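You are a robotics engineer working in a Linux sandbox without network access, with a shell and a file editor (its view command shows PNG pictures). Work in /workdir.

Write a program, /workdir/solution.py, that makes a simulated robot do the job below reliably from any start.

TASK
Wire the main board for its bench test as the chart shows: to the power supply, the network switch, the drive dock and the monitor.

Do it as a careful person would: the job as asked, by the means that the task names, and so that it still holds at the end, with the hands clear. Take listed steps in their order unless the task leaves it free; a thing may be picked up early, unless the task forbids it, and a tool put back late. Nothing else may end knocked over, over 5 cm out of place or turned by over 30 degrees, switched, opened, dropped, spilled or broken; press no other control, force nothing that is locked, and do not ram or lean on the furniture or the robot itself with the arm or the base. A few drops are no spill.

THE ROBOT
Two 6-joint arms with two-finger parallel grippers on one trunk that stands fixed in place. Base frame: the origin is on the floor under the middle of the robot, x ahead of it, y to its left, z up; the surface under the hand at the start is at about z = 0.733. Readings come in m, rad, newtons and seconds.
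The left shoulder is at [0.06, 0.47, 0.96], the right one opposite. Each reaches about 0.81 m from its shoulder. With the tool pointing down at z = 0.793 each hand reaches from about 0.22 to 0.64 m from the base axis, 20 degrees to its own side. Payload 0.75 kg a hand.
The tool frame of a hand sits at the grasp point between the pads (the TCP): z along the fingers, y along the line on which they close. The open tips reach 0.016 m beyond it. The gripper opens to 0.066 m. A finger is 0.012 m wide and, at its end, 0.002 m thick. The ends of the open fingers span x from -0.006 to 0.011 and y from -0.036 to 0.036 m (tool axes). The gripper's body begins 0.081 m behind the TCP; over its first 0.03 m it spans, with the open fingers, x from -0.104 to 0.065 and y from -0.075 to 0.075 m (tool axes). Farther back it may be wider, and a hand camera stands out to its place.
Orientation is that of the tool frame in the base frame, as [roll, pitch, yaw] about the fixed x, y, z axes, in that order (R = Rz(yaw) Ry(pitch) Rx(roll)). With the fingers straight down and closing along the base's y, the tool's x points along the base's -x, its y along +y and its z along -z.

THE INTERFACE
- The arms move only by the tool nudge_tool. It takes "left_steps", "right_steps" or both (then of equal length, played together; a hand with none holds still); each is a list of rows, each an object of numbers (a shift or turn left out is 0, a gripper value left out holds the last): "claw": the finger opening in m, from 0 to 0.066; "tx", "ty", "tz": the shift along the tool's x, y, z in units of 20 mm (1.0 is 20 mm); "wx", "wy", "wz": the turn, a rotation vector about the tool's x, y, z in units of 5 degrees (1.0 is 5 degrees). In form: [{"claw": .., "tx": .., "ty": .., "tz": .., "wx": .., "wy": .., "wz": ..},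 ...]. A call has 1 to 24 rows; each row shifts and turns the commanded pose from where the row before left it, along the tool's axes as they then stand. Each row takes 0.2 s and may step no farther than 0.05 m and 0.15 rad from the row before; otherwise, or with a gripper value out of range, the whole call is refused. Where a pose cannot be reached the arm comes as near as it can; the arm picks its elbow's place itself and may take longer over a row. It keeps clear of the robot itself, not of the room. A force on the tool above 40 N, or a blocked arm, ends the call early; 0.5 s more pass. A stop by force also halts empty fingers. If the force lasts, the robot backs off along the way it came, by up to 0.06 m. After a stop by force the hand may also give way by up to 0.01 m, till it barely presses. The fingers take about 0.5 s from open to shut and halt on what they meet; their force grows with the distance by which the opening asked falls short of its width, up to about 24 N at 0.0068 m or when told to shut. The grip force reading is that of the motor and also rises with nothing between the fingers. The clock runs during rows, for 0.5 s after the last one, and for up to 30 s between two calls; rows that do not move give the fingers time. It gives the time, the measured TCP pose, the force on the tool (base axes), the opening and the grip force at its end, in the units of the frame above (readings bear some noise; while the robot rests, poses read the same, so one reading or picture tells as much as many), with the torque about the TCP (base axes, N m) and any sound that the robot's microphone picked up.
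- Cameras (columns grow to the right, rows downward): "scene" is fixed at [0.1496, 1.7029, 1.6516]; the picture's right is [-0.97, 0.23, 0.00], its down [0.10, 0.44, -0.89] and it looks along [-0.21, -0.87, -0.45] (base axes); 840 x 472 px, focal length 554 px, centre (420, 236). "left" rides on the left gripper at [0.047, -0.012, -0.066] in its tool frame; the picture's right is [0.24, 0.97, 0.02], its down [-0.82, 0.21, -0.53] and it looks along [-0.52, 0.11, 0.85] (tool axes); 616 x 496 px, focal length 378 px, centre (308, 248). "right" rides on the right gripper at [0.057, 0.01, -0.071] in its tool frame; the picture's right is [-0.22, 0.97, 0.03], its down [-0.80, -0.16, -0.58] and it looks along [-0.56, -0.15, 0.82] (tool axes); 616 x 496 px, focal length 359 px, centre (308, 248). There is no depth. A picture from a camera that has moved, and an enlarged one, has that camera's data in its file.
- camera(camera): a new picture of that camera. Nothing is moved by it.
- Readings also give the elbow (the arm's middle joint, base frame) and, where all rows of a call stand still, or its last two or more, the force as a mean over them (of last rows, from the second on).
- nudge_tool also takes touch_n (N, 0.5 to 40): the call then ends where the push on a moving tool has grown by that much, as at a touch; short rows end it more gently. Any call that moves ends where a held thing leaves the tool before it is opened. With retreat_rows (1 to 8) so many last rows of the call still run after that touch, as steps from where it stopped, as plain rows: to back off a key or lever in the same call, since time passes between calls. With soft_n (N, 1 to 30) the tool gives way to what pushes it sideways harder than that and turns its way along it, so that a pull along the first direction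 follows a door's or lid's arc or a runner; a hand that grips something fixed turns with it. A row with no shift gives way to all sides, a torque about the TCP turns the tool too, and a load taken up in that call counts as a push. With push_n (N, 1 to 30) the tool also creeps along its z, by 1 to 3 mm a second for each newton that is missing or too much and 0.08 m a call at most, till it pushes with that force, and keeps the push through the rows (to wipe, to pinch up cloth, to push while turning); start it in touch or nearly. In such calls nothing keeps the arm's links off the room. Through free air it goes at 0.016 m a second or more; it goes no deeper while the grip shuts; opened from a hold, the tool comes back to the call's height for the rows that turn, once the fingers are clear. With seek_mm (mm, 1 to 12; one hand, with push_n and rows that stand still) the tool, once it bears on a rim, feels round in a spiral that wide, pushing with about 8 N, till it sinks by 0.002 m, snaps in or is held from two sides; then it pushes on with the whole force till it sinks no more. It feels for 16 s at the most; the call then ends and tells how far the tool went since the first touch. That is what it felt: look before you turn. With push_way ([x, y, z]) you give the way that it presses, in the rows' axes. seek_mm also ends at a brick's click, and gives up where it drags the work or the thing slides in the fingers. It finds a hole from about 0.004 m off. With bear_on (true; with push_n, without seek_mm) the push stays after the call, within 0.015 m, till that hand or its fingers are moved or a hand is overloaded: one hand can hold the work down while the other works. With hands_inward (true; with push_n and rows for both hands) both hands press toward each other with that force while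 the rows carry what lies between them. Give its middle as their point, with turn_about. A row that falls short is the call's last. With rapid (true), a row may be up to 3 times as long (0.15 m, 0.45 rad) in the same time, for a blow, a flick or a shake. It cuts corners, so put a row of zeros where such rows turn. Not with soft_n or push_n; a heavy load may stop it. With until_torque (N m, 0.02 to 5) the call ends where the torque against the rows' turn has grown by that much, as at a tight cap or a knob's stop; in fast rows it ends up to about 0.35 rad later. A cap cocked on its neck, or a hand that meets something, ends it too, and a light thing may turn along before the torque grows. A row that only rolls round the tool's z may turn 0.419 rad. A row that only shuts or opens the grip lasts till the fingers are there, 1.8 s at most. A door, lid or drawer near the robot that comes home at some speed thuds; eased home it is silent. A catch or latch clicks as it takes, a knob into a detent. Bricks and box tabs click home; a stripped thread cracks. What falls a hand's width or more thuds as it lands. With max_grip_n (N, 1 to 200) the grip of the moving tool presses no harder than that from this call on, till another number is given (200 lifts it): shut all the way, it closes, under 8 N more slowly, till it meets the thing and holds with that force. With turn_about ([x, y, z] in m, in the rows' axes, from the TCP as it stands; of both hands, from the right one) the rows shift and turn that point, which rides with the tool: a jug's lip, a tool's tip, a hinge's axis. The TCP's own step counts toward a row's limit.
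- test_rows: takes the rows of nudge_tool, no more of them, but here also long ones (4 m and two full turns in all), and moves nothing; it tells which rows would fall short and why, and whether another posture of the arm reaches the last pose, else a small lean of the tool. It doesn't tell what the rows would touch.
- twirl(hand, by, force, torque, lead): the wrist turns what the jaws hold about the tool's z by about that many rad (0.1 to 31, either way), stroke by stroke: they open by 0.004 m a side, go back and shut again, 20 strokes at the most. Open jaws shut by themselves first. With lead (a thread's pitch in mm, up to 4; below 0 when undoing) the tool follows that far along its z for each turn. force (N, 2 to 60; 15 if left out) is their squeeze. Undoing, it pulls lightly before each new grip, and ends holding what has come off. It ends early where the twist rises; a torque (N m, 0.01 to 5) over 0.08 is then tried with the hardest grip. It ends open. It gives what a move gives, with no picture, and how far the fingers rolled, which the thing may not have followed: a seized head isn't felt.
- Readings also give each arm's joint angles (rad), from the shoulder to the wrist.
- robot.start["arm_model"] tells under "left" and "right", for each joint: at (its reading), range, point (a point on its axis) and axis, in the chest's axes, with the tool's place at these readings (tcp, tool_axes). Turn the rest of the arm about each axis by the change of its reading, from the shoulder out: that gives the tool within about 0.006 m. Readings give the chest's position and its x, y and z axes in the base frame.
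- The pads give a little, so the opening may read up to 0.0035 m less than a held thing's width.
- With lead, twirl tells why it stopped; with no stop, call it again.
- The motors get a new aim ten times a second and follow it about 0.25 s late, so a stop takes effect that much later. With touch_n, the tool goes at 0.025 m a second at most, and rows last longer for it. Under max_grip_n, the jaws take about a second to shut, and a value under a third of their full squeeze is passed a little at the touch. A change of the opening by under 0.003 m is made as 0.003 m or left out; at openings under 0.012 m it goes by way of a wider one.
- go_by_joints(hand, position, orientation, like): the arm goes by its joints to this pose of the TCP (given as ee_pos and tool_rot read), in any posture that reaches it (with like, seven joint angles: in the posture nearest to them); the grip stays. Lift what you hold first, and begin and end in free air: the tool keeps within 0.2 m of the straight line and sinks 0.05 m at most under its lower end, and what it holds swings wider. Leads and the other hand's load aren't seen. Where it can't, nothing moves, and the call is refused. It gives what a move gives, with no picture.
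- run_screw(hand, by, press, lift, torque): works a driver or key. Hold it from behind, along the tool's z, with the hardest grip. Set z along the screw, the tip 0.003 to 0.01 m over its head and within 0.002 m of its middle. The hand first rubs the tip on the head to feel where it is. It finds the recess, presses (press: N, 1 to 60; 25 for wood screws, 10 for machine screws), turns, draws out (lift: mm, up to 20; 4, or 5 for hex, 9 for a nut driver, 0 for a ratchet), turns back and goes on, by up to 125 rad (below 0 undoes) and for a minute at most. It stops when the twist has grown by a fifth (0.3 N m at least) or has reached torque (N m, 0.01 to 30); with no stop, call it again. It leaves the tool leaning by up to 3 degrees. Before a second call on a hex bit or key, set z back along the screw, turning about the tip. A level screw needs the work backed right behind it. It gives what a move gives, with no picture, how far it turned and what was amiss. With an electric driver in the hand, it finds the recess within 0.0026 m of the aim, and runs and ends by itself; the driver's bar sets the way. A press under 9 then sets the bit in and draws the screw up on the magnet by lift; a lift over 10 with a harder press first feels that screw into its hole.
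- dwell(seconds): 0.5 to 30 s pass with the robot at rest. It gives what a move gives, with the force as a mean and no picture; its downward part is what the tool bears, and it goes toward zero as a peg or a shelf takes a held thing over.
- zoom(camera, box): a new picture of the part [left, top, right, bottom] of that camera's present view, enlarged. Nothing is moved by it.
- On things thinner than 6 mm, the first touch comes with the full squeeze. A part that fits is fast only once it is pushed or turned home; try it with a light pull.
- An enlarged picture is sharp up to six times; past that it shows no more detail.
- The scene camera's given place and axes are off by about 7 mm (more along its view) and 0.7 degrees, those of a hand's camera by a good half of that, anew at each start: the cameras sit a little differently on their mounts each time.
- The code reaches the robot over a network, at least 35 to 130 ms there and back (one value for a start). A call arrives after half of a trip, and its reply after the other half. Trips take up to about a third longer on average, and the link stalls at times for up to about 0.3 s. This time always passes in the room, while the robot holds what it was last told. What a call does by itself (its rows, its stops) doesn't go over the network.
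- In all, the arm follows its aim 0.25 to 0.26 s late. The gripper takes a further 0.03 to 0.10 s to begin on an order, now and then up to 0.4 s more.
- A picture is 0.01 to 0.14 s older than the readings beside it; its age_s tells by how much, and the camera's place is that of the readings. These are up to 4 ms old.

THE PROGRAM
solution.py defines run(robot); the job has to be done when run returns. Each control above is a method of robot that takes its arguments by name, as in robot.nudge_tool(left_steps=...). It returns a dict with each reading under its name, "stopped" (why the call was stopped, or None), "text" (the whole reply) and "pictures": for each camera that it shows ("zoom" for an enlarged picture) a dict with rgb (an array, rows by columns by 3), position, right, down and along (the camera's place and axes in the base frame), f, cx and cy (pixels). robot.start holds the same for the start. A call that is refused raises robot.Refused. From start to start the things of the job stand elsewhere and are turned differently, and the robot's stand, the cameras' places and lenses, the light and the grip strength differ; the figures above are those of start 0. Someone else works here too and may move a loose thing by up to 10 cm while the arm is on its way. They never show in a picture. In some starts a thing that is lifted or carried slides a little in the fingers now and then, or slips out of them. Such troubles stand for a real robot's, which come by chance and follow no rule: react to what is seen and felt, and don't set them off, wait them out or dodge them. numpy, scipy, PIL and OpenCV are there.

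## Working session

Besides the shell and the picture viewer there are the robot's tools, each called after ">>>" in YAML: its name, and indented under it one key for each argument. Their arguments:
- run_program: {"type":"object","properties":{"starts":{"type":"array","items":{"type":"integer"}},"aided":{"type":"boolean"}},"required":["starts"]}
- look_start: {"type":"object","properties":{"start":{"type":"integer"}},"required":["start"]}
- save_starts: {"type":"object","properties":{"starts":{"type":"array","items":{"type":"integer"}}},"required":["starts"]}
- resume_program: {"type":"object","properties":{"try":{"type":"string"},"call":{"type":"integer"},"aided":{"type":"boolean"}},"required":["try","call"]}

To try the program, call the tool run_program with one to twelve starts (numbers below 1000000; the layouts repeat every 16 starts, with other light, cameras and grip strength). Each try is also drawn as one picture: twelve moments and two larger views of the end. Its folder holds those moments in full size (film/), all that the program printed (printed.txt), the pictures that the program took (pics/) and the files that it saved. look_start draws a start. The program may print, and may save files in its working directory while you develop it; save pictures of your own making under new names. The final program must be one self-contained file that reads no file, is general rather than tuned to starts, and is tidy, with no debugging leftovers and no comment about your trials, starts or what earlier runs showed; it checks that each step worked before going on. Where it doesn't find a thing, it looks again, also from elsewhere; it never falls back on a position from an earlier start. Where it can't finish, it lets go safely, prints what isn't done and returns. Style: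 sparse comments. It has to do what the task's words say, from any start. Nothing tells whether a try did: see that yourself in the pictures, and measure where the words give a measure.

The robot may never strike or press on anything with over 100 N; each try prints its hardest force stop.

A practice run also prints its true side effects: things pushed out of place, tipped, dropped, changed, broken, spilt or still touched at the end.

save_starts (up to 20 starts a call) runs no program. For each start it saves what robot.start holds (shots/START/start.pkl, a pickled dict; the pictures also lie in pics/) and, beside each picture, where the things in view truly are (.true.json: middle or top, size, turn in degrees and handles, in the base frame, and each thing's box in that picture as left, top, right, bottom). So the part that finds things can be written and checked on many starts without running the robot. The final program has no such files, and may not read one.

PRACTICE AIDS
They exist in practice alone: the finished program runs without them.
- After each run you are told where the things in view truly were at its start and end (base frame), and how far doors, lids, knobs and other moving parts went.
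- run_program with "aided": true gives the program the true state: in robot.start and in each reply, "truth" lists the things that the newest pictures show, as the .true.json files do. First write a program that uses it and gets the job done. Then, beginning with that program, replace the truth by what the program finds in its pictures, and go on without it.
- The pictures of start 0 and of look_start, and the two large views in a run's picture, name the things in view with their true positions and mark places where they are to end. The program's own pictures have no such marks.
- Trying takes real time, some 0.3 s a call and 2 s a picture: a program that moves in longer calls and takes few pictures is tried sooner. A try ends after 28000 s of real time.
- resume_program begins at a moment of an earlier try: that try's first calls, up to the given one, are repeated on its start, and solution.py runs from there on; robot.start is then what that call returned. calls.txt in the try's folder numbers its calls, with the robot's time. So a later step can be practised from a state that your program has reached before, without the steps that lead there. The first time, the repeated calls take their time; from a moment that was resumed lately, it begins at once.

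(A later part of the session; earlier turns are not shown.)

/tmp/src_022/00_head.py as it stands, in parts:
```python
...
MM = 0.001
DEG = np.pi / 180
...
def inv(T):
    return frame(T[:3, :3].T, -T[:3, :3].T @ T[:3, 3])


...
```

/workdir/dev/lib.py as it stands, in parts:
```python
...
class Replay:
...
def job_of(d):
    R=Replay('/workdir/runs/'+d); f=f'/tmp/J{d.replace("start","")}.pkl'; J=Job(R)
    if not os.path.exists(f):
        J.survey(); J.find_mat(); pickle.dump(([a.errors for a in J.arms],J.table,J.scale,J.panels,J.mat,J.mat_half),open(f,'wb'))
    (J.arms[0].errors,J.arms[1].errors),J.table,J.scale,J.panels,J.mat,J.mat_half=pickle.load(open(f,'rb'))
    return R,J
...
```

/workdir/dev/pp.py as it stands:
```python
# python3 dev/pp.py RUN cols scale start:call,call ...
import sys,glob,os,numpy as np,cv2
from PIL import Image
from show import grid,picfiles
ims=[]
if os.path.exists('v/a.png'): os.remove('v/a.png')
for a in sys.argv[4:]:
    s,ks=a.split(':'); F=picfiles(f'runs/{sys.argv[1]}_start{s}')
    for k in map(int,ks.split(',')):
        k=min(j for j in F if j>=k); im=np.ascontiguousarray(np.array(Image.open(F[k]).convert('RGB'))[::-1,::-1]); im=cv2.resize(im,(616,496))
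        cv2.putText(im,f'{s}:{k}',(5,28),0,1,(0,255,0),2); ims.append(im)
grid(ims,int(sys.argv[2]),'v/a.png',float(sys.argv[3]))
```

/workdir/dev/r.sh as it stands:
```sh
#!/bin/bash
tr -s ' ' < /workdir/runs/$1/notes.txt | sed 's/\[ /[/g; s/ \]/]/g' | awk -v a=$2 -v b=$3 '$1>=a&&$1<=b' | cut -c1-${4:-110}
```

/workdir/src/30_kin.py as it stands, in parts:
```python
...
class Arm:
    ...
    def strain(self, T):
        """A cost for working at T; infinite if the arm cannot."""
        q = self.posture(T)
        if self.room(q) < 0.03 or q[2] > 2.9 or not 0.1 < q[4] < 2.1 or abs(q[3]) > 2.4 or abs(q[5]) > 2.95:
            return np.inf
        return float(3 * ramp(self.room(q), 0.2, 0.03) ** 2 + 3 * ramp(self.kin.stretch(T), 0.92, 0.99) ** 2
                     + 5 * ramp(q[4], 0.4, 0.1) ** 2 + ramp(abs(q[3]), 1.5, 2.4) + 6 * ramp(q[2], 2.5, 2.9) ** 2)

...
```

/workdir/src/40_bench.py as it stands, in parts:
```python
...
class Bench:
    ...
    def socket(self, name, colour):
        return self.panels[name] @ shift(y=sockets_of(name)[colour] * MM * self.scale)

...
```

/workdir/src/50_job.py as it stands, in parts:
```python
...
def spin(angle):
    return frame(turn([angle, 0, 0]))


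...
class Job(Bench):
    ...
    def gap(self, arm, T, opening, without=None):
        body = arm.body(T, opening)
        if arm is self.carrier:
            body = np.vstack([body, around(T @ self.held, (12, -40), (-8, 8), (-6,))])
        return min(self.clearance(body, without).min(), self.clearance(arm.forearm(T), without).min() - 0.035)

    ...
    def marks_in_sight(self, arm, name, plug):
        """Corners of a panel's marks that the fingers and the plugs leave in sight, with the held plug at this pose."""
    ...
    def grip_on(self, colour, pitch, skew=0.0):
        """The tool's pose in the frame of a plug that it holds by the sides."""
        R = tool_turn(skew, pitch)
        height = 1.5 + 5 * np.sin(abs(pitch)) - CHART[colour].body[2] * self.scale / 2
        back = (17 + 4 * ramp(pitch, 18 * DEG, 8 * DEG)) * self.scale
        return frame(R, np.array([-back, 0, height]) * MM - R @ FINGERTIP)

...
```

```bash
cd /workdir && python3 dev/s.py 024_start3{7,8,9} 024_start40
```

```text
## 024_start37
36 board-yellow L20/0.1 hold:21 f:25x23N d1.2 dev[21 -3 -7]
156 switch-yellow L20/0.0 line:6 f:15x20N d0.3 dev[1 -2 0]
230 board-red L10/0.6 hold:19 f:22x32N d9.6 dev[20 -2 -7]
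359 supply-red L20/1.0 line:5 f:19x15N d-2.6 dev[15 8 1]
470 monitor-white R20/0.0 line:5 f:13x19N d0.6 dev[2 0 -0]
551 board-blue R35/2.1 hold:20 line:6 f:40x40N d-3.6 dev[21 -2 -6] !: hold lost @730 the plug did not go home
733 board-blue i:0.81/-2.7 R30/0.5 hold:21 f:25x34N d0.5 dev[21 -2 -6] !: hold lost snap pull:20x17N d0. dev[-14 -5 -12]
867 dock-blue R25/0.1 f:14x16N d-0.1 dev[9 4 -3]
935 board-white R20/0.0 hold:20 line:8 f:42x20N d-0.8 dev[12 -11 -1]
1137 PLUGGED 8 dict_values([1, 1, 1, 1, 1, 2, 1, 1])
wmo 0.96 0.1 | bdo 0.83 0. | wbo 1.00 -1.3 | bbo 0.77 -0.9 | ybo 0.99 -0.1 | rbo 0.97 -0.2 | ysw 1.00 0.1 | rsu 1.00 0.4
## 024_start38
36 switch-yellow L20/0.0 f:24x26N d-0. dev[25 -7 3]
123 board-blue R20/0.4 hold:21 f:24x22N d0.5 dev[14 1 5] pull:21x12N d0.1 dev[-27 1 -3]
285 board-yellow L35/3.1 hold:20 f:18x21N d-1.1 dev[-23 1 -4]
383 board-red L15/0.7 hold:21 f:11x10N d0.9 dev[-21 2 -5]
473 supply-red L25/0.5 f:69x24N d1.7 dev[60 -48 28] pull:13x11N d-0.6 dev[27 -16 9]
700 monitor-white R20/3.2 f:18x19N d0.3 dev[3 0 0]
782 clear-board-white R10/4.8>
809 dock-blue R20/0.0 f:22x20N d0.5 dev[21 0 2]
895 board-white R10/0.6 hold:20 f:31x22N d0.7 dev[14 -4 9]
1080 PLUGGED 8 dict_values([1, 1, 1, 1, 1, 1, 1, 1])
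wmo 1.00 0. | bdo 0.77 -0.2 | bbo 0.77 -0.4 | ybo 0.97 -1. | rbo 0.92 -0. | ysw 1.00 0.5 | rsu 1.00 -1.1
## 024_start39
36 board-blue R40/3.3 hold:20 f:25x19N d-0.3 dev[10 5 3] pull:19x17N d-0.7 dev[-16 -4 1]
190 dock-blue R20/0.0 f:26x22N d0.6 dev[56 0 2] pull:8x3N d0.3 dev[28 -12 4]
304 supply-red L25/1.3 f:58x29N d0.8 dev[53 54 -30] pull:14x8N d-0.4 dev[27 35 -17]
519 switch-yellow L20/0.0 f:23x21N d0.5 dev[32 15 -9]
619 board-white R20/0.0 hold:21 line:13 f:55x24N d0.8 dev[7 -7 9] !: snap stopped in row 3 (right hand): the force on 
836 monitor-white R25/0.5 f:13x15N d0.2 dev[5 2 -0]
912 board-yellow L35/2.5 hold:20 f:21x23N d-0.3 dev[17 -8 3] pull:14x11N d-0.9 dev[-19 1 6]
1076 board-red L20/0.0 hold:19 f:19x15N d1.3 dev[-9 4 3]
1225 PLUGGED 8 dict_values([1, 1, 1, 1, 1, 1, 1, 1])
wmo 0.97 0.2 | bdo 0.88 -0.8 | wbo 0.96 -0.2 | bbo 0.99 -0.5 | ybo 0.90 -0.5 | rbo 0.97 0.5 | ysw 1.00 0.5 | rsu 1.00 -0.1
## 024_start40
36 board-yellow L20/0.0 hold:18 f:21x19N d-0.2 dev[26 -4 -10] pull:20x13N d-0.5 dev[-24 2 -2]
180 switch-yellow L20/0.0 f:26x18N d0.4 dev[46 12 -10] pull:7x5N d0.1 dev[30 4 -5]
288 board-blue L30/0.4 hold:18 f:22x21N d1.2 dev[-20 -1 -3]
405 dock-blue R40/1.8 f:21x16N d-0.1 dev[3 -1 1]
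488 board-red L10/0.4 hold:19 f:19x10N d-1.7 dev[8 -2 -15] @592 the plug did not go home
598 board-red i:1.00/-4.1 L20/0.0 hold:19 f:12x21N d1. dev[14 -4 -18] pull:19x9N d0.7 dev[-26 1 -2]
703 supply-red L15/1.9 f:24x3N d-4.7 dev[23 20 -1] @814 the supply is out of sight
817 supply-red i:1.00/-3.9 L15/3.2 f:29x18N d0.3 dev[63 22 -12] pull:11x5N d0.2 dev[28 19 -8]
914 board-white R40/7.1 hold:20 line:6 f:39x18N d-1.2 dev[-4 2 6]
1100 monitor-white R25/0.1 f:16x14N d-0. dev[4 2 -1]
1205 PLUGGED 8 dict_values([1, 1, 1, 1, 2, 2, 1, 1])
wmo 1.00 0.1 | bdo 0.99 0.1 | wbo 0.99 -1.2 | bbo 0.99 -0.4 | ybo 0.97 -0.8 | rbo 0.95 -0.4 | ysw 1.00 -0.3 | rsu 1.00 0.1
```

```bash
cd /workdir && dev/r.sh 024_start34 300 516 125 | grep -v "in hand\|lying\|brace" | sed 's/ slip//; s/ side//; s/ dev//' | awk 'NR<16||NR%3==0||NR>80' | cut -c1-90; rm -f v/a.png; python3 dev/pp.py 024 3 0.6 34:400,470,506,508,510,512
```

```text
313 pressing 21.88 2.07 [-1. 2.7 2.5 -0.4 -0.7 0.5] [2.7 -1.2 23.7]
315 line 0.97 9 [-24.6 -1.6 -0.6 0.1 1.1 -1.2]
317 line 0.96 14 [-10.9 -0.8 0.4 0.3 -0.4 -0.]
319 line 0.80 13 [-4.1 0.8 -0.3 -0. -0.2 -0.1]
321 f 1 [-8 -10 3] 0.88 14 [-9. 1.2 0.5 -0.2 -0.1] [-18. 3.2 1.6] 0.06 0.00
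323 f 2 [-4 -2 4] 0.90 14 [-8.9 1.2 0.5 -0.2 0.] [-18.3 3. 1.6] 0.08 -1.00
325 f 3 [-2 2 2] 0.88 14 [-8.9 1.2 0.4 -0.1 0.1] [-18.3 3. 1.6] 0.06 -1.90
327 f 4 [-5 -1 5] 0.88 14 [-8.9 1.2 0.4 -0.1 0.3] [-18.3 3. 1.6] 0.05 -2.71
329 f 5 [-10 -10 5] 0.88 14 [-8.9 1.2 0.4 0. 0.1] [-17.9 3.2 1.6] 0.05 -3.44
331 f 6 [2 8 6] 0.90 14 [-8.8 1. 0. -0.1 0.3] [-18.1 3. 1.6] -0.05 -4.10
333 f 7 [-10 -6 7] 0.88 14 [-8.7 1. 0. -0. 0.5] [-17.9 3. 1.6] -0.04 -4.69
335 f 8 [-12 -8 5] 0.90 14 [-8.5 0.9 0.2 -0.1 -0.1] [-18. 3.4 1.6] 0.03 -5.00
337 f 9 [-13 -11 6] 0.92 14 [-8.5 0.9 0.2 -0. 0.] [-17.9 3.4 1.6] 0.04 -5.00
339 f 10 [-13 -10 6] 0.90 14 [-8.5 0.8 0.2 -0. 0.2] [-18. 3.3 1.6] 0.03 -5.00
341 f 11 [-11 -6 5] 0.90 14 [-8.5 0.8 0.2 0.1 0.2] [-18.1 3.3 1.6] 0.01 -5.00
348 f 1 [-7 -9 0] 0.92 14 [-9.5 1.2 0.3 0.1 0.] [-18. 3.4 1.6] -0.08 0.00
354 f 3 [-8 -7 2] 0.88 14 [-8.8 1. 0.3 0.1 0.3] [-18.2 3.1 1.6] 0.02 -2.71
360 f 6 [-10 -6 4] 0.90 14 [-8.5 0.7 0.2 -0. 0.1] [-18.1 3.2 1.6] 0.02 -4.69
366 f 9 [-9 -3 3] 0.92 14 [-7.5 0.2 0.2 0. -0.1] [-18. 3.3 1.5] -0.02 -5.00
372 f 6 [-11 -10 2] 0.90 14 [-7.3 0.4 0. 0.2 0.1] [-18. 3.1 1.6] -0.03 -0.41
378 f 12 [-4 3 2] 0.82 14 [-6.6 0.1 -1.8 -0.2 0.7] [-18.1 3.3 1.6] -0.44 -1.45
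386 f 19 [-2 5 -3] 0.90 14 [-6.2 0.1 -1.7 -0.3 0.2] [-18.1 3.3 1.6] -0.33 -0.77
395 f 23 [-14 -9 2] 0.90 14 [-5.4 0.2 -1.2 0. -0.3] [-16.5 3.6 2.1] -0.31 -0.33
402 f 1 [-9 -10 3] 0.90 14 [-9.1 0.8 0.9 0.1 -0.2] [-16.6 3.3 2.] 0.01 0.00
408 f 4 [-4 -1 6] 0.90 14 [-8.6 1.2 0.6 0.1 0.1] [-16.6 3.3 2.] -0.02 -2.71
414 f 7 [-3 2 7] 0.82 14 [-8.6 1.3 0.1 -0.1 0.4] [-16.2 3.3 2.] -0.07 -4.69
420 f 9 [-13 -9 6] 0.88 14 [-7.4 0.8 0.1 -0.1 0.3] [-16.4 3.2 2.1] -0.11 -5.00
426 f 5 [8 14 -2] 0.88 14 [-7.2 0.7 0.2 -0.1 0.6] [-16.6 3.1 2.1] -0.13 -1.00
432 f 11 [-7 0 4] 0.86 14 [-7.1 0.8 0.2 -0. 0.3] [-16.5 3.3 2.] -0.13 -3.26
440 f 16 [-19 -14 3] 0.88 13 [-6.2 0.7 0.4 -0.1 0.3] [-16.3 3.4 2.] -0.27 -4.95
449 f 22 [-13 -4 4] 0.88 13 [-5.2 0.7 0.4 0.1 -0.3] [-14.6 3.8 2.5] -0.36 -2.50
456 ! hold lost
466 f 10 [-16 -15 3] 0.88 13 [-4.6 0.7 0.2 0.2 -0.1] [-5.6 7.2 3.7] -0.49 -0.20
472 f 12 [-19 -15 2] 0.88 13 [-4.6 0.8 0.2 0.4 -0.3] [4.4 9.1 4.9] -0.43 -0.02
478 f 18 [-20 -13 5] 0.90 13 [-4.4 0.8 0.2 0.4 -0.4] [9.5 15.5 2.3] -0.44 -0.00
484 f 23 [-14 -12 -6] 0.91 13 [-3.9 0.6 -0.9 0.2 0.6] [9. 15.4 2.2] -0.77 -0.00
490 f 28 [-14 -7 3] 0.91 13 [-3.4 0.8 -1.3 -0.3 -0.1] [9.4 15.4 2.2] -0.95 -0.00
492 f 29 [-9 -2 5] 0.96 14 [-1.2 1.1 2.9 -0.6 -0.2] [9.2 16. 2.3] -1.61 -0.00
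493 ! stopped in row 3 (right hand): the force on the tool passed its limit at 40 N (the r
494 f 29 [-3 -3 4] 0.92 14 [-1.1 1. 2.8 -0. -1.] [9.4 15.9 2.3] -1.70 -0.00
494 SETBACK the plug did not go home
499 ! stopped in row 4 (right hand): the force on the tool passed its limit at 40 N (the r
502 ===== board blue
516 SETBACK the board was not found
516 ===== board blue
```

View /workdir/v/a.png

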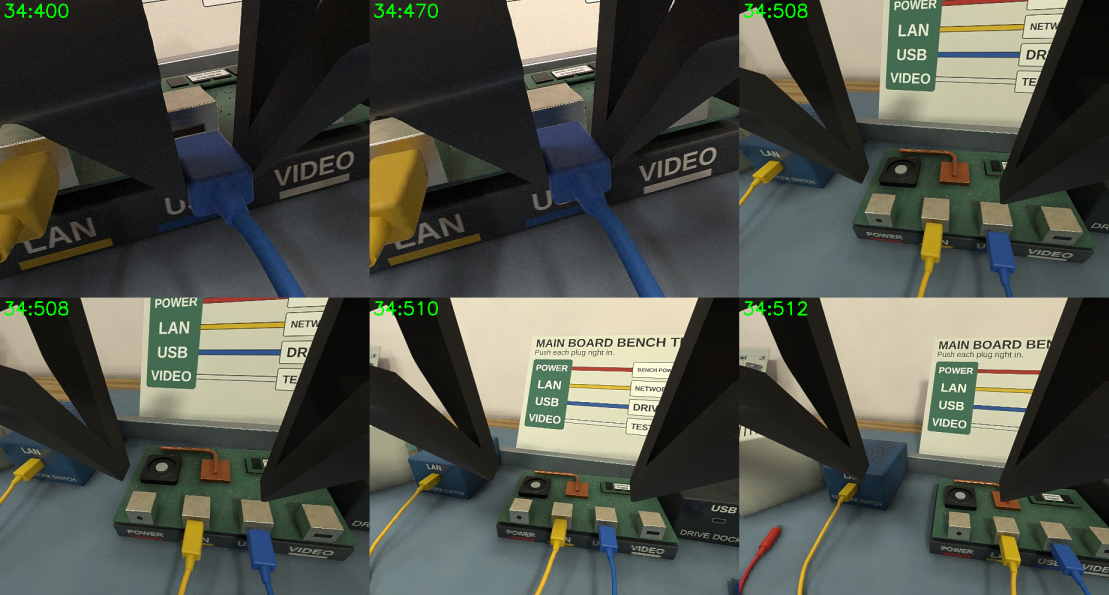

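```bash
cd /workdir && sed -n 1,162p src/10_panel.py
```

```text
# ---------------------------------------------------------------- pictures

class View:
    def __init__(self, picture):
        self.rgb = np.asarray(picture["rgb"], np.float32)
        self.f = picture["f"]
        self.K = np.array([[self.f, 0, picture["cx"] - 0.5], [0, self.f, picture["cy"] - 0.5], [0, 0, 1]])
        axes = np.array([picture["right"], picture["down"], picture["along"]], float).T
        self.pose = frame(Rotation.from_matrix(axes).as_matrix(), picture["position"])
        self.grey = self.rgb.min(axis=2)
        self.arm, self.q, self.opening, self.plugs = None, None, OPEN, {}

    def project(self, T, points):
        c = apply(T, points)
        return c[..., :2] / np.maximum(c[..., 2:], 1e-3) * self.f + self.K[:2, 2]

    def inside(self, uv, margin=0):
        return np.all((uv >= margin) & (uv <= np.array(self.grey.shape[::-1]) - 1 - margin), axis=-1)

    def jacobian(self, T, points):
        """Pixel motion of the points per shift and turn of T in its own axes."""
        c = apply(T, points)
        by_point = np.zeros((len(c), 2, 3))
        by_point[:, 0, 0] = by_point[:, 1, 1] = self.f / c[:, 2]
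        by_point[:, :, 2] = -self.f * c[:, :2] / c[:, 2:] ** 2
        by_shift = by_point @ T[:3, :3]
        return np.concatenate([by_shift, np.cross(points[:, None], by_shift)], axis=2)

    def face_on(self, T, corner, size, step):
        """The plane x = 0 of T as seen from the front; corner is the y, z of its first pixel."""
        H = self.K @ np.c_[-T[:3, 1] * step, -T[:3, 2] * step, apply(T, (0, *corner))]
        shrink = step * self.f / max(T[2, 3], 0.03)
        grey = cv2.GaussianBlur(self.grey, (0, 0), 0.4 * shrink) if shrink > 1.2 else self.grey
        return cv2.warpPerspective(grey, H, size, flags=cv2.INTER_LINEAR | cv2.WARP_INVERSE_MAP,
                                   borderMode=cv2.BORDER_REPLICATE)


def robust_step(J, error, spread, T, prior, slack):
    """One Gauss-Newton step on pixel errors, pulled toward a prior pose that has this slack in mm and degrees."""
    w = 1 / (1 + (error / (2.5 * spread)) ** 2) ** 2 / spread ** 2
    stiff = 1 / (np.repeat([MM, DEG], 3) * slack) ** 2
    normal = (J.T * w) @ J + np.diag(stiff)
    return moved(T, np.linalg.solve(normal, (J.T * w) @ error + stiff * offset(T, prior)))


def blur(image, sigma):
    return cv2.GaussianBlur(image, (0, 0), sigma)


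def vertex(a, b, c):
    return np.clip(0.5 * (a - c) / (a - 2 * b + c - 1e-9), -1, 1)


# ---------------------------------------------------------------- panels

def sockets_of(name):
    return {c: lead.board_y if name == "board" else 0 for c, lead in CHART.items()
            if name in ("board", lead.device)}


@functools.cache
def panel_image(name, step):
    """Drawing of a panel at step mm a pixel, the y, z of its first pixel, and its marks."""
    (_, width, height), words = PANELS[name]
    y0, z0 = width / 2 - 2, height - SOCKET_Z - 2
    y, z = np.meshgrid(np.arange(y0, -y0 - 0.1, -0.25), np.arange(z0, 1.9 - SOCKET_Z, -0.25))
    ground = {"supply": 1.0, "switch": 0.15}.get(name, 0.03)
    image = np.full(y.shape, ground, np.float32)
    lettering = cv2.imdecode(np.frombuffer(base64.b64decode(LETTERING), np.uint8), cv2.IMREAD_GRAYSCALE) > 0
    column = sum(8 * w + 1 for n in list(PANELS)[:list(PANELS).index(name)] for _, _, w in PANELS[n].words)
    marks = []
    for wy, wz, w in words:
        r, c = round(4 * (z0 - wz - 6)), round(4 * (y0 - wy - w))
        image[r:r + 49, c:c + 8 * w + 1][lettering[:, column:column + 8 * w + 1]] = name != "supply"
        column += 8 * w + 1
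        marks += [(v, wz, 5, 6) for v in np.linspace(wy - w + 5, wy + w - 5, round((w - 5) / 2.5) + 1)]
    for colour, sy in sockets_of(name).items():
        w, h = np.divide(CHART[colour].hole, 2)
        d = np.hypot(y - sy, z) - w if colour == "red" else np.maximum(abs(y - sy) - w, abs(z) - h)
        if name == "board":
            image[(abs(y - sy) < 13) & (abs(z) < 10.5)] = 0.6
        for edge, value in ((0.6, 0.75), (0, 0.0)):
            image += np.clip(0.5 + 4 * (edge - d), 0, 1) * (value - image)
        marks.append((sy, 0, w + 2.5, h + 2.5))
    if name == "supply":
        image[(abs(y) < 40.7) & (z > 38) & (z < 76)] = 0.1
    pick = round(step * 4)
    return blur(image, 0.9 * pick)[::pick, ::pick].copy(), (y0, z0), marks


def match_marks(view, name, T, step, reach):
    image, (y0, z0), marks = panel_image(name, step)
    r = round(reach / step)
    size = (image.shape[1] + 2 * r, image.shape[0] + 2 * r)
    seen = blur(view.face_on(T, ((y0 + r * step) * MM, (z0 + r * step) * MM), size, step * MM), 0.8)
    coarse = T[2, 3] / view.f / (step * MM)
    image = blur(image, 0.7 * coarse) if coarse > 0.7 else image
    points, found = [], []
    for y, z, w, h in marks:
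        if not view.inside(view.project(T, np.array([(0, y - w, z - h), (0, y + w, z + h)]) * MM)).all():
            continue
        c0, c1, r0, r1 = (round(v / step) for v in (y0 - y - w, y0 - y + w, z0 - z - h, z0 - z + h))
        score = cv2.matchTemplate(seen[r0:r1 + 2 * r + 1, c0:c1 + 2 * r + 1], image[r0:r1 + 1, c0:c1 + 1],
                                  cv2.TM_CCOEFF_NORMED)
        _, best, _, (c, k) = cv2.minMaxLoc(score)
        if best > 0.75 and 0 < c < 2 * r and 0 < k < 2 * r:
            dy, dz = c - r + vertex(*score[k, c - 1:c + 2]), k - r + vertex(*score[k - 1:k + 2, c])
            points.append((0.27 if z else 0, y, z))
            found.append((0, y - dy * step, z - dz * step))
    return np.reshape(points, (-1, 3)) * MM, np.reshape(found, (-1, 3)) * MM


def fit_panel(view, name, guess, reach=8, slack=(50, 50, 50, 10, 10, 10), least=6):
    """Pose of a panel in the camera (nominal scale) with its matched points and pixels, or None."""
    if guess[2, 3] < 0.04:
        return None
    T = guess
    fine = 0.25 if T[2, 3] / view.f < 0.45 * MM else 0.5
    for step, span in ((0.5, reach), (0.5, 3), (fine, 1.5)):
        points, found = match_marks(view, name, T, step, span)
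        if len(points) < min(least, 5):
            return None
        d = found - points
        allowed = 0.8 * MM + 0.08 * np.linalg.norm(points - points[:, None], axis=2)
        agree = np.linalg.norm(d - d[:, None], axis=2) < allowed
        keep = agree[agree.sum(axis=1).argmax()]
        points, pixels = points[keep], view.project(T, found[keep])
        for spread in np.array([4, 2, 1, 0.5, 0.25, 0.12]) * MM * view.f / T[2, 3]:
            error = (pixels - view.project(T, points)).ravel()
            T = robust_step(view.jacobian(T, points).reshape(-1, 6), error, max(spread * 0.6, 0.25), T, guess, slack)
    good = np.linalg.norm(pixels - view.project(T, points), axis=1) < max(0.7, 0.25 * MM * view.f / T[2, 3])
    return (T, points[good], pixels[good]) if good.sum() >= least else None


def search_panel(view, name, table_z, headings):
    """Finds a panel anywhere in a picture, standing on the table about one of these headings."""
    step = 1.25
    image, (y0, z0), marks = panel_image(name, step)
    pattern = image - blur(image, 3)
    camera = view.pose[:3, 3]
    drop = (camera[2] - table_z) / MM - SOCKET_Z
    hits = []
    for heading in headings:
        for distance in 130 * 1.07 ** np.arange(20):
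            T = inv(view.pose) @ upright(camera, heading) @ shift(distance * MM, 0, -drop * MM)
            wide, tall = 0.75 * distance, 20 + 0.11 * (distance + drop ** 2 / distance)
            size = (image.shape[1] + round(2 * wide / step), image.shape[0] + round(2 * tall / step))
            seen = view.face_on(T, ((y0 + wide) * MM, (z0 + tall) * MM), size, step * MM)
            seen = blur(np.sqrt(seen), 0.8)
            seen -= blur(seen, 3)
            seen[::2, ::2] += 0.3
            _, best, _, (c, r) = cv2.minMaxLoc(cv2.matchTemplate(seen, pattern, cv2.TM_CCOEFF_NORMED))
            hits.append((best, T @ shift(0, (wide - c * step) * MM, (tall - r * step) * MM)))
    hits.sort(key=lambda hit: -hit[0])
    for _, T in hits[:8]:
        fit = fit_panel(view, name, T)
        fit = fit and fit_panel(view, name, fit[0])
        if fit and len(fit[1]) >= 0.55 * len(marks) and np.ptp(fit[1][:, 2]) > 0.02:
            return fit
    return None
```

```bash
cd /workdir/dev && cat > calls.py <<'E'
import pickle,sys,numpy as np
st,calls,tr=pickle.load(open(f'/workdir/runs/{sys.argv[1]}/log.pkl','rb'))
for k in range(int(sys.argv[2]),int(sys.argv[3])+1):
    n,kw,r=calls[k-1]
    if n in('camera','zoom'): continue
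    h='left' if 'left_steps' in kw or kw.get('hand')=='left' else 'right'
    rows=kw.get(h+'_steps',[])
    s=np.sum([[x.get(a,0)*20 for a in('tx','ty','tz')] for x in rows],axis=0) if rows else ''
    ex=[l for l in r.get('text','').split('\n') if l.strip() and not l.startswith(('time','left_','right_','chest','stops so far'))]
    print(k,n[:5],h[0],len(rows),np.round(s).astype(int) if rows else '',rows[0].get('claw','') if rows else '',(np.array(r[h+'_ee_pos'])*1e3).round().astype(int),np.round(r[h+'_force']).astype(int),'w%.1f'%(r[h+'_gripper_width']*1e3),' | '.join(ex)[:int(sys.argv[4]) if len(sys.argv)>4 else 60])
E
python3 calls.py 024_start34 485 503 330
```

```text
485 nudge r 3 [-1 -6  8]  [508   3 791] [-19 -15   1] w16.5 right joints allow a turn about the tool's z of: [1.92, -4.014]
487 nudge r 9 [ 1 -2 -1]  [508   3 791] [-6  3  2] w16.5 right joints allow a turn about the tool's z of: [1.92, -4.014]
489 nudge r 9 [ 1 -2 -1]  [508   3 790] [-14  -8   3] w16.5 right joints allow a turn about the tool's z of: [1.92, -4.014]
491 nudge r 9 [ 1 -2 -1]  [511   4 794] [-9 -2  5] w16.7 right joints allow a turn about the tool's z of: [1.92, -4.014]
493 nudge r 3 [-4  0  0]  [511   4 794] [-3 -3  4] w16.5 right joints allow a turn about the tool's z of: [1.92, -4.014] | stopped in row 3 (right hand): the force on the tool passed its limit at 40 N (the readings are from after the stop); the commanded pose is now the measured one
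495 nudge r 1 [0 0 0]  [511   4 794] [-7 -9  2] w16.5 right joints allow a turn about the tool's z of: [1.92, -4.014]
496 nudge r 14 [ 23   0 -21]  [494  -6 794] [16 17 -5] w16.5 right joints allow a turn about the tool's z of: [1.745, -4.189]
497 nudge r 10 [  2 -63 -21]  [458 -53 795] [ 11  17 -14] w16.5 right joints allow a turn about the tool's z of: [1.745, -4.189]
498 nudge r 4 [32 -6 59]  [464 -48 789] [-16 -14  29] w16.5 right joints allow a turn about the tool's z of: [1.745, -4.363]
499 nudge r 4 [1 4 7]  [471 -41 789] [-4 -3  5] w16.7 right joints allow a turn about the tool's z of: [1.745, -4.363] | stopped in row 4 (right hand): the force on the tool passed its limit at 40 N (the readings are from after the stop); the commanded pose is now the measured one
500 nudge r 4 [ 28 -23  38]  [471 -42 788] [-12 -11  32] w16.7 right joints allow a turn about the tool's z of: [1.745, -4.363]
501 nudge r 2 [0 0 0] 0.044700000000000004 [464 -55 753] [1 4 9] w44.4 right joints allow a turn about the tool's z of: [1.745, -4.363]
502 nudge r 8 [-25   8 -86]  [450 -56 820] [ 3  5 -2] w44.7 right joints allow a turn about the tool's z of: [1.745, -4.189]
503 go_by l 0   [291 416 988] [3 0 2] w0.0 
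```

```bash
cd /workdir && dev/r.sh 024_start32 517 586 110 | grep -v lying; python3 dev/calls.py 024_start32 572 580 0; dev/r.sh 024_start32 957 982 110 | tail -7; rm -f v/a.png; python3 dev/pp.py 024 3 0.6 32:468,521,540,980,1362,1384
```

```text
517 yellow [('0.31', '(535 55 741.3 h6.4)')]
517 SETBACK the plug lies where it cannot be taken
517 ===== board red
521 red [('0.55', '(469 164 741.0 h-10.4)')]
521 plan left cost 2.03 pitch 30.00 open 23.67 
529 down [0.5 -0.5 0.8 -0.1 -0.1 0.]
530 width -1.37
532 in hand 1.00 [0.4 -0. -0. -0.1 0.3 -0.4]
575 tow [-1.85 -2.88 1.65] [-1.53 -6.7 1.57]
576 tow [-2.34 -3.68 2.14] [-2.09 -7.16 2.15]
577 tow [-4.17 -5.44 2.94] [-2.58 -7.96 2.64]
578 SETBACK a lead is caught
572 nudge l 2 [4 0 2]  [434  27 844] [-5  5  3] w11.3 
573 nudge l 2 [ 4 -2  2]  [436  22 846] [-3  5  3] w11.3 
574 nudge l 2 [5 0 2]  [435  19 846] [-4  4  3] w11.3 
575 nudge l 2 [ 4 -2  2]  [436  15 846] [-4  7  4] w11.3 
576 nudge l 2 [ 4 -2  2]  [436  11 846] [-5  5  2] w11.3 
577 nudge l 3 [ 3 -3  2]  [438   8 846] [-3  6  3] w11.3 
578 nudge l 2 [ -9   0 -10]  [435  13 843] [ 6 -6 -6] w11.3 
579 nudge l 1 [-2  7  4]  [435  13 843] [ 2 -3 -2] w11.3 
580 nudge l 24 [-2 19 -2]  [426  23 833] [-3  6  2] w11.3 
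968 red [('0.47', '(399 -32 737.9 h-8.3)')]
968 plan left cost 3.12 pitch 45.00 open 23.67 
974 lying 0.99 [-0.8 2.1 1.2 -0. 1. -0.5]
976 lying 1.00 [1.3 0.3 -0.9 0. 0.5 0.2]
978 down [-0.2 0.2 -1.1 -0.1 0.1 0.2]
979 width -1.37
981 SETBACK the plug is not seen in the fingers
```

View /workdir/v/a.png

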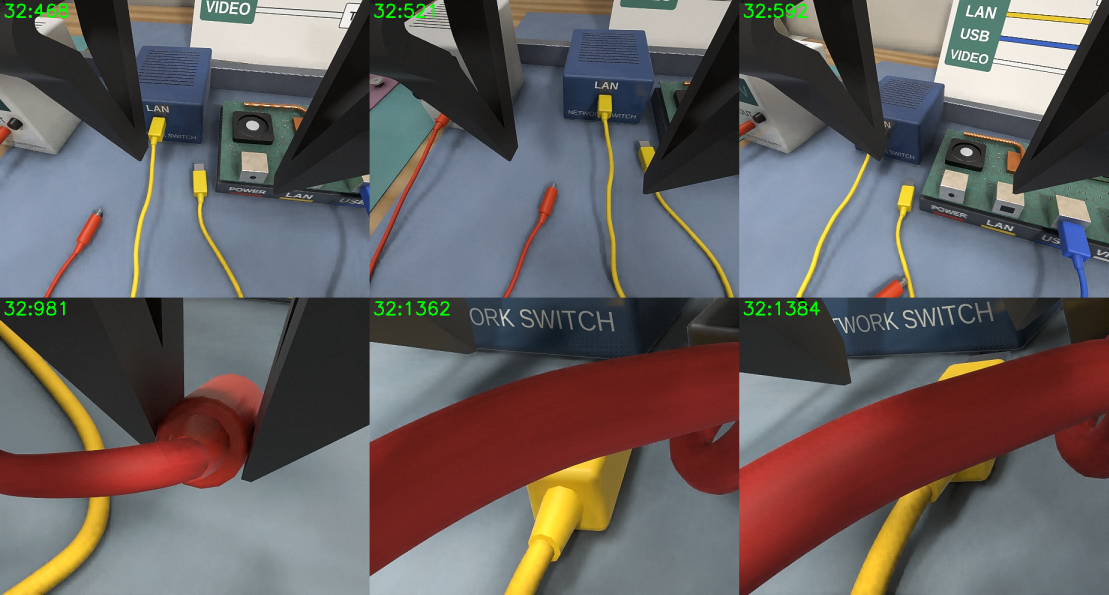

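```bash
cd /workdir/dev && cat > tr.py <<'E'
import pickle,sys,numpy as np
st,calls,tr=pickle.load(open(f'/workdir/runs/{sys.argv[1]}/log.pkl','rb'))
for k in map(int,sys.argv[3:]):
    for t in calls[k-1][2].get('truth') or []:
        if any(w in t['name'] for w in sys.argv[2].split(',')):
            print(k,t['name'][:14],(np.array(t['centre'])*1e3).round().astype(int),t.get('yaw',''),t.get('tilt',''),(np.array(t.get('corners',[]))*1e3).round().astype(int).tolist() or '', [k for k in t if k not in('name','centre','yaw','tilt','corners','box','size','foot_top_z','top_z')] or '')
E
python3 tr.py 024_start32 red 521 592 981 1041 1477; python3 tr.py 024_start35 white,board,dock 879 993; cd ..; rm -f v/a.png; python3 dev/pp.py 024 3 0.6 32:592,1041,1481 35:879,993,1000
```

```text
521 red lead [378 264 744]   [[305, 234, 736], [424, 168, 740], [507, 304, 776], [353, 318, 736]] 
521 red plug [529 302 777] -97.0 91  
521 red plug [446 164 740] -101.0 89  
592 red lead [376 190 746]   [[314, 137, 735], [391, 46, 745], [506, 299, 777], [491, 295, 776]] 
592 red plug [528 298 777] -93.0 90  
592 red plug [409  34 742] -125.0 82  
981 red lead [408 129 765]   [[339, -24, 800], [358, -30, 788], [506, 294, 776], [501, 293, 776]] 
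981 red plug [528 294 777] -92.0 91  
981 red plug [378 -34 778] 86.0 63  
1041 red lead [408 136 754]   [[339, -19, 768], [358, -26, 755], [506, 295, 776], [496, 292, 776]] 
1041 red plug [528 294 777] -93.0 91  
1041 red plug [377 -30 745] 84.0 63  
1477 red lead [453 128 773]   [[486, 282, 775], [441, 42, 791], [528, 4, 777], [505, 291, 776]] 
1477 red plug [528 291 776] -92.0 92  
1477 red plug [549  -1 777] -103.0 91  
879 white lead [ 396 -201  754]   [[334, -131, 746], [438, -290, 766], [511, -311, 785], [451, -100, 748]] 
879 white plug [ 471 -107  748] -109.0 90  
879 white plug [ 532 -310  785] -86.0 90  
879 drive dock [ 559 -153  801] -87.0 0  
879 main board tes [563  18 769] -96.0 0  
993 white lead [ 420 -205  760]   [[366, -128, 747], [442, -295, 765], [511, -311, 785], [405, -119, 762]] 
993 white plug [ 499 -182  771] -127.0 73  
993 white plug [ 532 -310  785] -86.0 91  
993 drive dock [ 594 -150  801] -87.0 0  
993 main board tes [563  18 769] -96.0 0  Traceback (most recent call last):
  File "/workdir/dev/pp.py", line 10, in <module>
    k=min(j for j in F if j>=k); im=np.ascontiguousarray(np.array(Image.open(F[k]).convert('RGB'))[::-1,::-1]); im=cv2.resize(im,(616,496))
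ValueError: min() iterable argument is empty
```

View /workdir/v/a.png

```text
The path /workdir/v/a.png does not exist. Please provide a valid path.
```

```bash
cd /workdir; ls runs/024_start32/pics | wc -l; df -h /workdir | tail -1; python3 dev/pp.py 024 3 0.6 32:592,1041,1081 35:879,993,1000
```

```text
778
/dev/vda        252G  5.9G   76G   8% /
```

View /workdir/v/a.png

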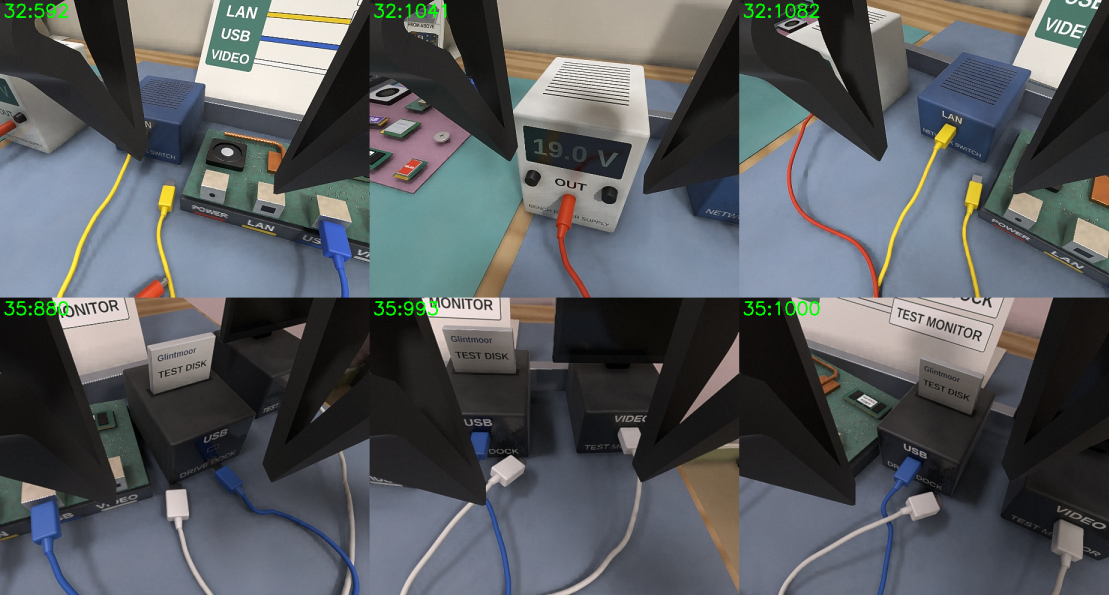

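```bash
cd /workdir/dev && cat > t.py <<'E'
exec(open('lib.py').read())
R=Replay('/workdir/runs/024_start32')
for t in R.trace:
    if t[-1] in (531,533,540,550,560,570,574,575,576,577,700,705,708,710): print(t[-1],t[3].round(2),'way',t[4].round(0),'miss mrad',((t[6]-t[3])*1e3).round(0))
print(R.start['arm_model']['left']['range'])
for k in range(700,711):
    if 'out of reach' in R.calls[k-1][2].get('text',''): print(k,[l for l in R.calls[k-1][2]['text'].split('\n') if 'reach' in l][0][:300], R.calls[k-1][2]['left_joint angles']); break
E
python3 t.py
```

```text
531 [ 0.76  0.55  1.88 -0.79  0.42  1.32] way [-0. -1.  1.  1.  1. -1.] miss mrad [ -1.   3.   2.  11.   2. -15.]
533 [ 0.77  0.51  1.9  -0.74  0.45  1.27] way [ 1. -1.  1.  1.  1. -1.] miss mrad [  2.   2.   4. -20.  -1.  23.]
540 [ 0.82  0.43  1.93 -0.85  0.45  0.75] way [ 1.  1.  1. -1. -1. -1.] miss mrad [-1.  1. -1.  6.  1.  2.]
550 [ 0.88  0.47  1.92 -1.24  0.37 -0.11] way [ 1.  1. -1. -1. -1. -1.] miss mrad [ -1.   1.  -7.  22.  -2. -24.]
560 [ 0.91  0.51  1.88 -1.62  0.28 -0.97] way [ 1.  1. -1. -1. -1. -1.] miss mrad [-1.  0. -1. 11. -4. -9.]
570 [ 0.92  0.56  1.79 -2.01  0.2  -1.84] way [ 1.  1. -1. -1. -1. -1.] miss mrad [-1. -1.  1. -4. -6.  8.]
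574 [ 0.93  0.59  1.75 -2.17  0.16 -2.18] way [ 1.  1. -1. -1. -1. -1.] miss mrad [ -5.  -1.   2.  16.  -5. -12.]
575 [ 0.93  0.59  1.74 -2.2   0.16 -2.27] way [ 1.  1. -1. -1. -1. -1.] miss mrad [ -6.   1.   1.  21.  -5. -16.]
576 [ 0.93  0.6   1.72 -2.24  0.15 -2.35] way [ 1.  1. -1. -1. -1. -1.] miss mrad [-8.  1.  3. -0. -4. 15.]
577 [ 0.93  0.6   1.71 -2.28  0.14 -2.44] way [ 1.  1. -1. -1. -1. -1.] miss mrad [-12.   2.   4.  -1.  -3.  12.]
700 [ 1.12  0.71  1.57 -1.42  0.61 -1.24] way [-1. -1.  1. -1. -1. -1.] miss mrad [-1. -0.  6. -9. -5.  8.]
705 [ 1.07  0.68  1.64 -1.7   0.46 -1.68] way [-1. -1.  1. -1. -1. -1.] miss mrad [ -3.   0.  -1.  21.  -4. -16.]
708 [ 1.04  0.68  1.65 -1.87  0.37 -1.93] way [-1. -1.  1. -1. -1. -1.] miss mrad [-6.  2.  5. -1. -4.  9.]
710 [ 1.02  0.67  1.66 -1.98  0.31 -2.11] way [-0. -1. -1. -1. -1. -1.] miss mrad [-11.   2.   1.  14.  -1.  -7.]
[[-3.05433, 3.05433], [-1.81514, 1.22173], [0.0, 0.0], [0.03491, 3.10669], [-3.05433, 3.05433], [-1.8326, 2.19911], [-3.05433, 3.05433]]
```

```bash
cd /workdir; for a in "024_start35 785 826" "024_start40 760 815"; do dev/r.sh $a 120 | grep -v "in hand" | sed 's/ slip//; s/ side//; s/ dev//' | awk 'NR%2==0' | cut -c1-84; done; python3 dev/tr.py 024_start35 supply,"red plug" 791 824 836 | cut -c1-60;  rm -f v/a.png; python3 dev/pp.py 024 3 0.6 35:795,824,836 40:770,812,590
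```

```text
789 line 0.95 0 [-11.1 1.3 -2. 0.2 0.3 0.2]
793 f 2 [-7 -2 4] 0.97 0 [-9.6 0.7 -0.7 0.1 0.1] [1.8 0.6 -0.3] -0.01 0.00
797 f 2 [-6 0 -4] 0.97 2 [-9.8 0. -0.7 -0. -1.4] [2.5 1. 0.7] -0.00 0.00
801 f 1 [-9 0 5] 0.97 0 [-7.8 -0.1 -0.7 -0.3 -0.4] [2.5 1. 0.7] 0.01 0.00
805 f 3 [-6 1 -1] 0.97 0 [-6.9 0.1 -0.2 -0.2 -0.4] [2.5 1. 0.7] 0.00 0.01
809 f 2 [-8 -2 4] 0.97 0 [-4.4 0.3 -0.1 -0.2 -0.3] [3.2 1.4 0.7] -0.06 0.00
813 f 2 [-9 -1 4] 0.97 0 [-4.4 0.3 -0.1 -0.1 -0.2] [9.8 2.2 0.7] -0.06 -0.00
817 f 2 [-10 -1 3] 0.97 0 [-4.4 0.3 0.1 -0.1 -0.5] [19.9 3.1 0.7] -0.03 -0.00
821 f 2 [-10 0 5] 0.97 0 [-4.4 0.3 0.2 0.1 -0.3] [30.1 3.3 0.7] -0.04 -0.00
825 SETBACK the supply is out of sight
762 line 0.96 0 [-11.6 0.8 -1.7 0.4 1.1 -0.2]
766 f 1 [-5 -1 5] 0.97 0 [-9.2 -1.2 -0.4 0.4 -0.1] [2.1 2. -1.] -0.25 0.00
770 f 3 [-9 -5 3] 0.97 0 [-7.6 -0.8 -0.3 0.3 -0.1] [2.1 2. -1.] -0.24 1.90
774 f 4 [-8 -2 2] 0.94 0 [-7.1 -1.2 -0.6 0. -0.4] [2.1 2. -1.] -0.21 3.44
778 f 7 [-12 -4 2] 0.97 0 [-6.7 -0.8 -0.5 0.1 -0.3] [2.1 2. -1.] -0.24 4.68
782 f 3 [-12 0 4] 0.97 0 [-4.7 0.7 -0.1 0.4 -0.] [2.4 1.8 -1.] -0.26 0.00
786 f 8 [-16 0 5] 0.94 0 [-4.7 0.7 -0.5 0.7 0.3] [2.6 1.9 -1.] -0.27 -1.60
790 f 8 [-10 -2 0] 0.88 0 [-4.7 0.7 0.7 0.4 0.8] [9.2 1.4 -1.] -0.31 -1.14
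794 f 5 [-9 -5 1] 0.88 0 [-4.7 0.7 0.8 0.2 -1.9] [14.2 7.9 -1.] -0.36 2.89
798 f 5 [-8 -5 3] 0.90 0 [-4.7 0.7 0.7 0.1 -2.] [16. 10.9 -1.] -0.29 3.10
802 f 5 [-10 -5 3] 0.88 0 [-4.7 0.7 0.9 -0.2 -2.2] [17.5 13.5 -1.] -0.31 3.14
806 f 3 [-8 -5 4] 0.94 0 [-4.7 0.7 0.5 -0.2 -2.2] [19.9 16. -1.] -0.35 3.13
810 f 5 [-10 -5 4] 0.97 0 [-4.7 0.7 0.5 -0.1 -2.4] [20.4 17.2 -1.] -0.32 2.33
814 SETBACK the supply is out of sight
791 red plug [389 414 784] -89.0 87  
791 red plug [495 106 784] -98.0 91  
791 bench power su [474 412 804] -91.0 0  
824 red plug [436 416 785] -90.0 90  
824 red plug [495 106 784] -99.0 91  
824 bench power su [515 409 804] -98.0 0  
836 red plug [437 410 781] -88.0 99  
836 red plug [495 106 784] -99.0 91  
836 bench power su [515 408 804] -98.0 0  
```

View /workdir/v/a.png

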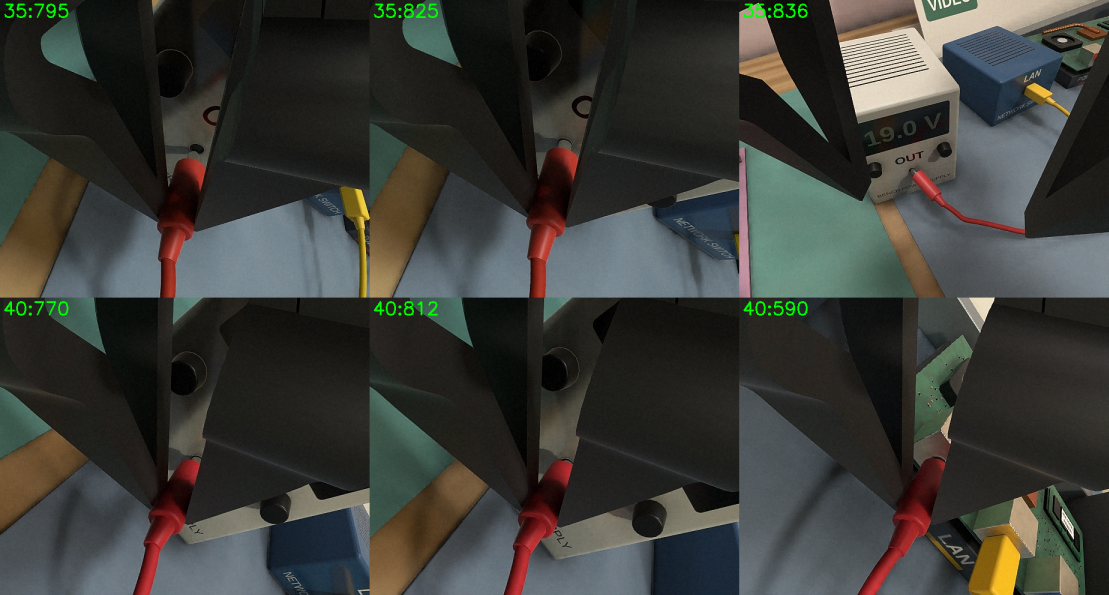

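```bash
cd /workdir; dev/r.sh 024_start35 828 875 110 | grep "inspect\|red \[\|SETB\|plan" | head -12; dev/r.sh 024_start35 1021 1112 110 | grep "supply red\|red \[\|plan" | head -14; python3 dev/tr.py 024_start35 "red plug" 832 841 1104 | grep -v 106| cut -c1-60; cd dev; cat > t.py <<'E'
exec(open('lib.py').read())
for d in ('024_start35','024_start40','024_start33'):
    R,J=job_of(d); a=J.arms[0]; a.width=.0113
    for sp in (0,15,30,45):
        o=[]
        for p in range(0,50,5):
            g=spin(-sp*DEG)@J.grip_on('red',p*DEG); J.held=inv(g); S=J.socket('supply','red')
            o.append('%d/%.0f/%.0f'%(len(J.marks_in_sight(a,'supply',S)),J.gap(a,S@g,.019)/MM,min(99,a.strain(S@g))))
        print(d[-2:],sp,' '.join(o))
E
python3 t.py
```

```text
834 inspect supply red 0.00 [0. 0. 0. -0. 0. -0.]
834 inspect supply red 0.00 [-4. 0. 0. -0. 0. -0.]
836 red [('0.25', '(456 404 761.0 h7.3)')]
836 SETBACK the plug lies where it cannot be taken
841 inspect supply red 0.00 [0. 0. 0. 0. -0. -0.]
841 inspect supply red 0.00 [-4. 0. 0. 0. -0. -0.]
843 red [('0.10', '(454 421 759.3 h18.3)')]
845 red [('0.13', '(454 421 759.3 h18.3)')]
845 plan left cost 14.01 pitch 35.00 open 27.82 
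849 SETBACK the plug is no longer where it was seen
856 inspect supply red 0.00 [0. 0. 0. 0. -0. 0.]
856 inspect supply red 0.00 [-4. 0. 0. 0. -0. 0.]
1042 ===== supply red
1047 inspect supply red 0.00 [0. 0. 0. -0. 0. 0.]
1047 inspect supply red 0.00 [-4. 0. 0. -0. 0. 0.]
1049 red [('0.11', '(454 421 759.5 h18.2)')]
1051 red [('0.11', '(454 421 759.5 h18.2)'), ('0.02', '(468 417 751.7 h10.8)')]
1053 red [('0.14', '(469 400 751.8 h8.3)'), ('0.11', '(454 421 759.5 h18.2)'), ('0.02', '(468 417 751.7 h10.8)
1060 ===== supply red
1065 inspect supply red 0.00 [0. 0. 0. -0. 0. -0.]
1065 inspect supply red 0.00 [-4. 0. 0. -0. 0. -0.]
1067 red [('0.15', '(459 416 761.8 h17.0)')]
1094 ===== supply red
1099 inspect supply red 0.00 [0. -0. 0. 0. -0. 0.]
1099 inspect supply red 0.00 [-4. 0. 0. 0. -0. 0.]
1101 red [('0.28', '(453 405 761.1 h7.0)')]
832 red plug [437 410 781] -88.0 99  
841 red plug [437 410 781] -88.0 99  
1104 red plug [437 410 781] -88.0 99  
35 0 1/-8/0 2/-2/0 4/3/0 6/3/0 9/4/3 10/6/99 9/9/6 9/10/99 9/12/99 9/13/99
35 15 1/-8/0 2/-2/0 3/-0/0 4/1/0 5/3/1 7/6/2 10/7/2 10/8/99 10/10/99 12/11/99
35 30 1/-8/0 1/-2/0 2/-0/0 2/1/0 3/3/0 3/5/0 3/6/0 4/8/1 6/9/2 6/11/99
35 45 0/-8/0 0/-3/0 0/-0/0 0/1/0 0/3/0 0/5/0 0/6/0 0/8/1 0/9/1 0/11/2
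40 0 3/-8/0 4/-2/0 5/3/0 6/3/0 9/4/0 10/6/2 9/9/5 9/10/99 8/12/99 9/12/99
40 15 2/-8/0 2/-2/0 4/-0/0 5/1/0 6/3/0 9/6/0 10/7/1 10/8/1 9/10/99 10/11/99
40 30 1/-8/0 1/-2/0 1/-0/0 2/1/0 2/3/0 3/5/0 3/6/0 6/8/0 8/9/1 9/10/1
40 45 0/-8/0 0/-3/0 0/-0/0 0/1/0 0/3/0 1/5/0 1/6/0 1/8/0 2/9/1 3/11/1
33 0 3/-8/0 5/-2/0 6/3/0 7/3/0 10/4/0 11/6/0 10/8/0 10/10/0 9/11/0 9/12/0
33 15 2/-8/0 3/-2/0 5/-0/0 6/1/0 6/3/0 9/6/0 9/7/0 10/8/0 10/10/0 10/11/0
33 30 0/-8/1 1/-2/0 1/-0/0 2/1/0 2/3/0 3/5/0 3/6/0 4/8/0 8/9/0 10/10/0
33 45 0/-8/99 0/-3/99 0/-0/1 0/1/0 0/3/0 1/5/0 1/6/0 1/8/0 1/9/0 2/11/0
```

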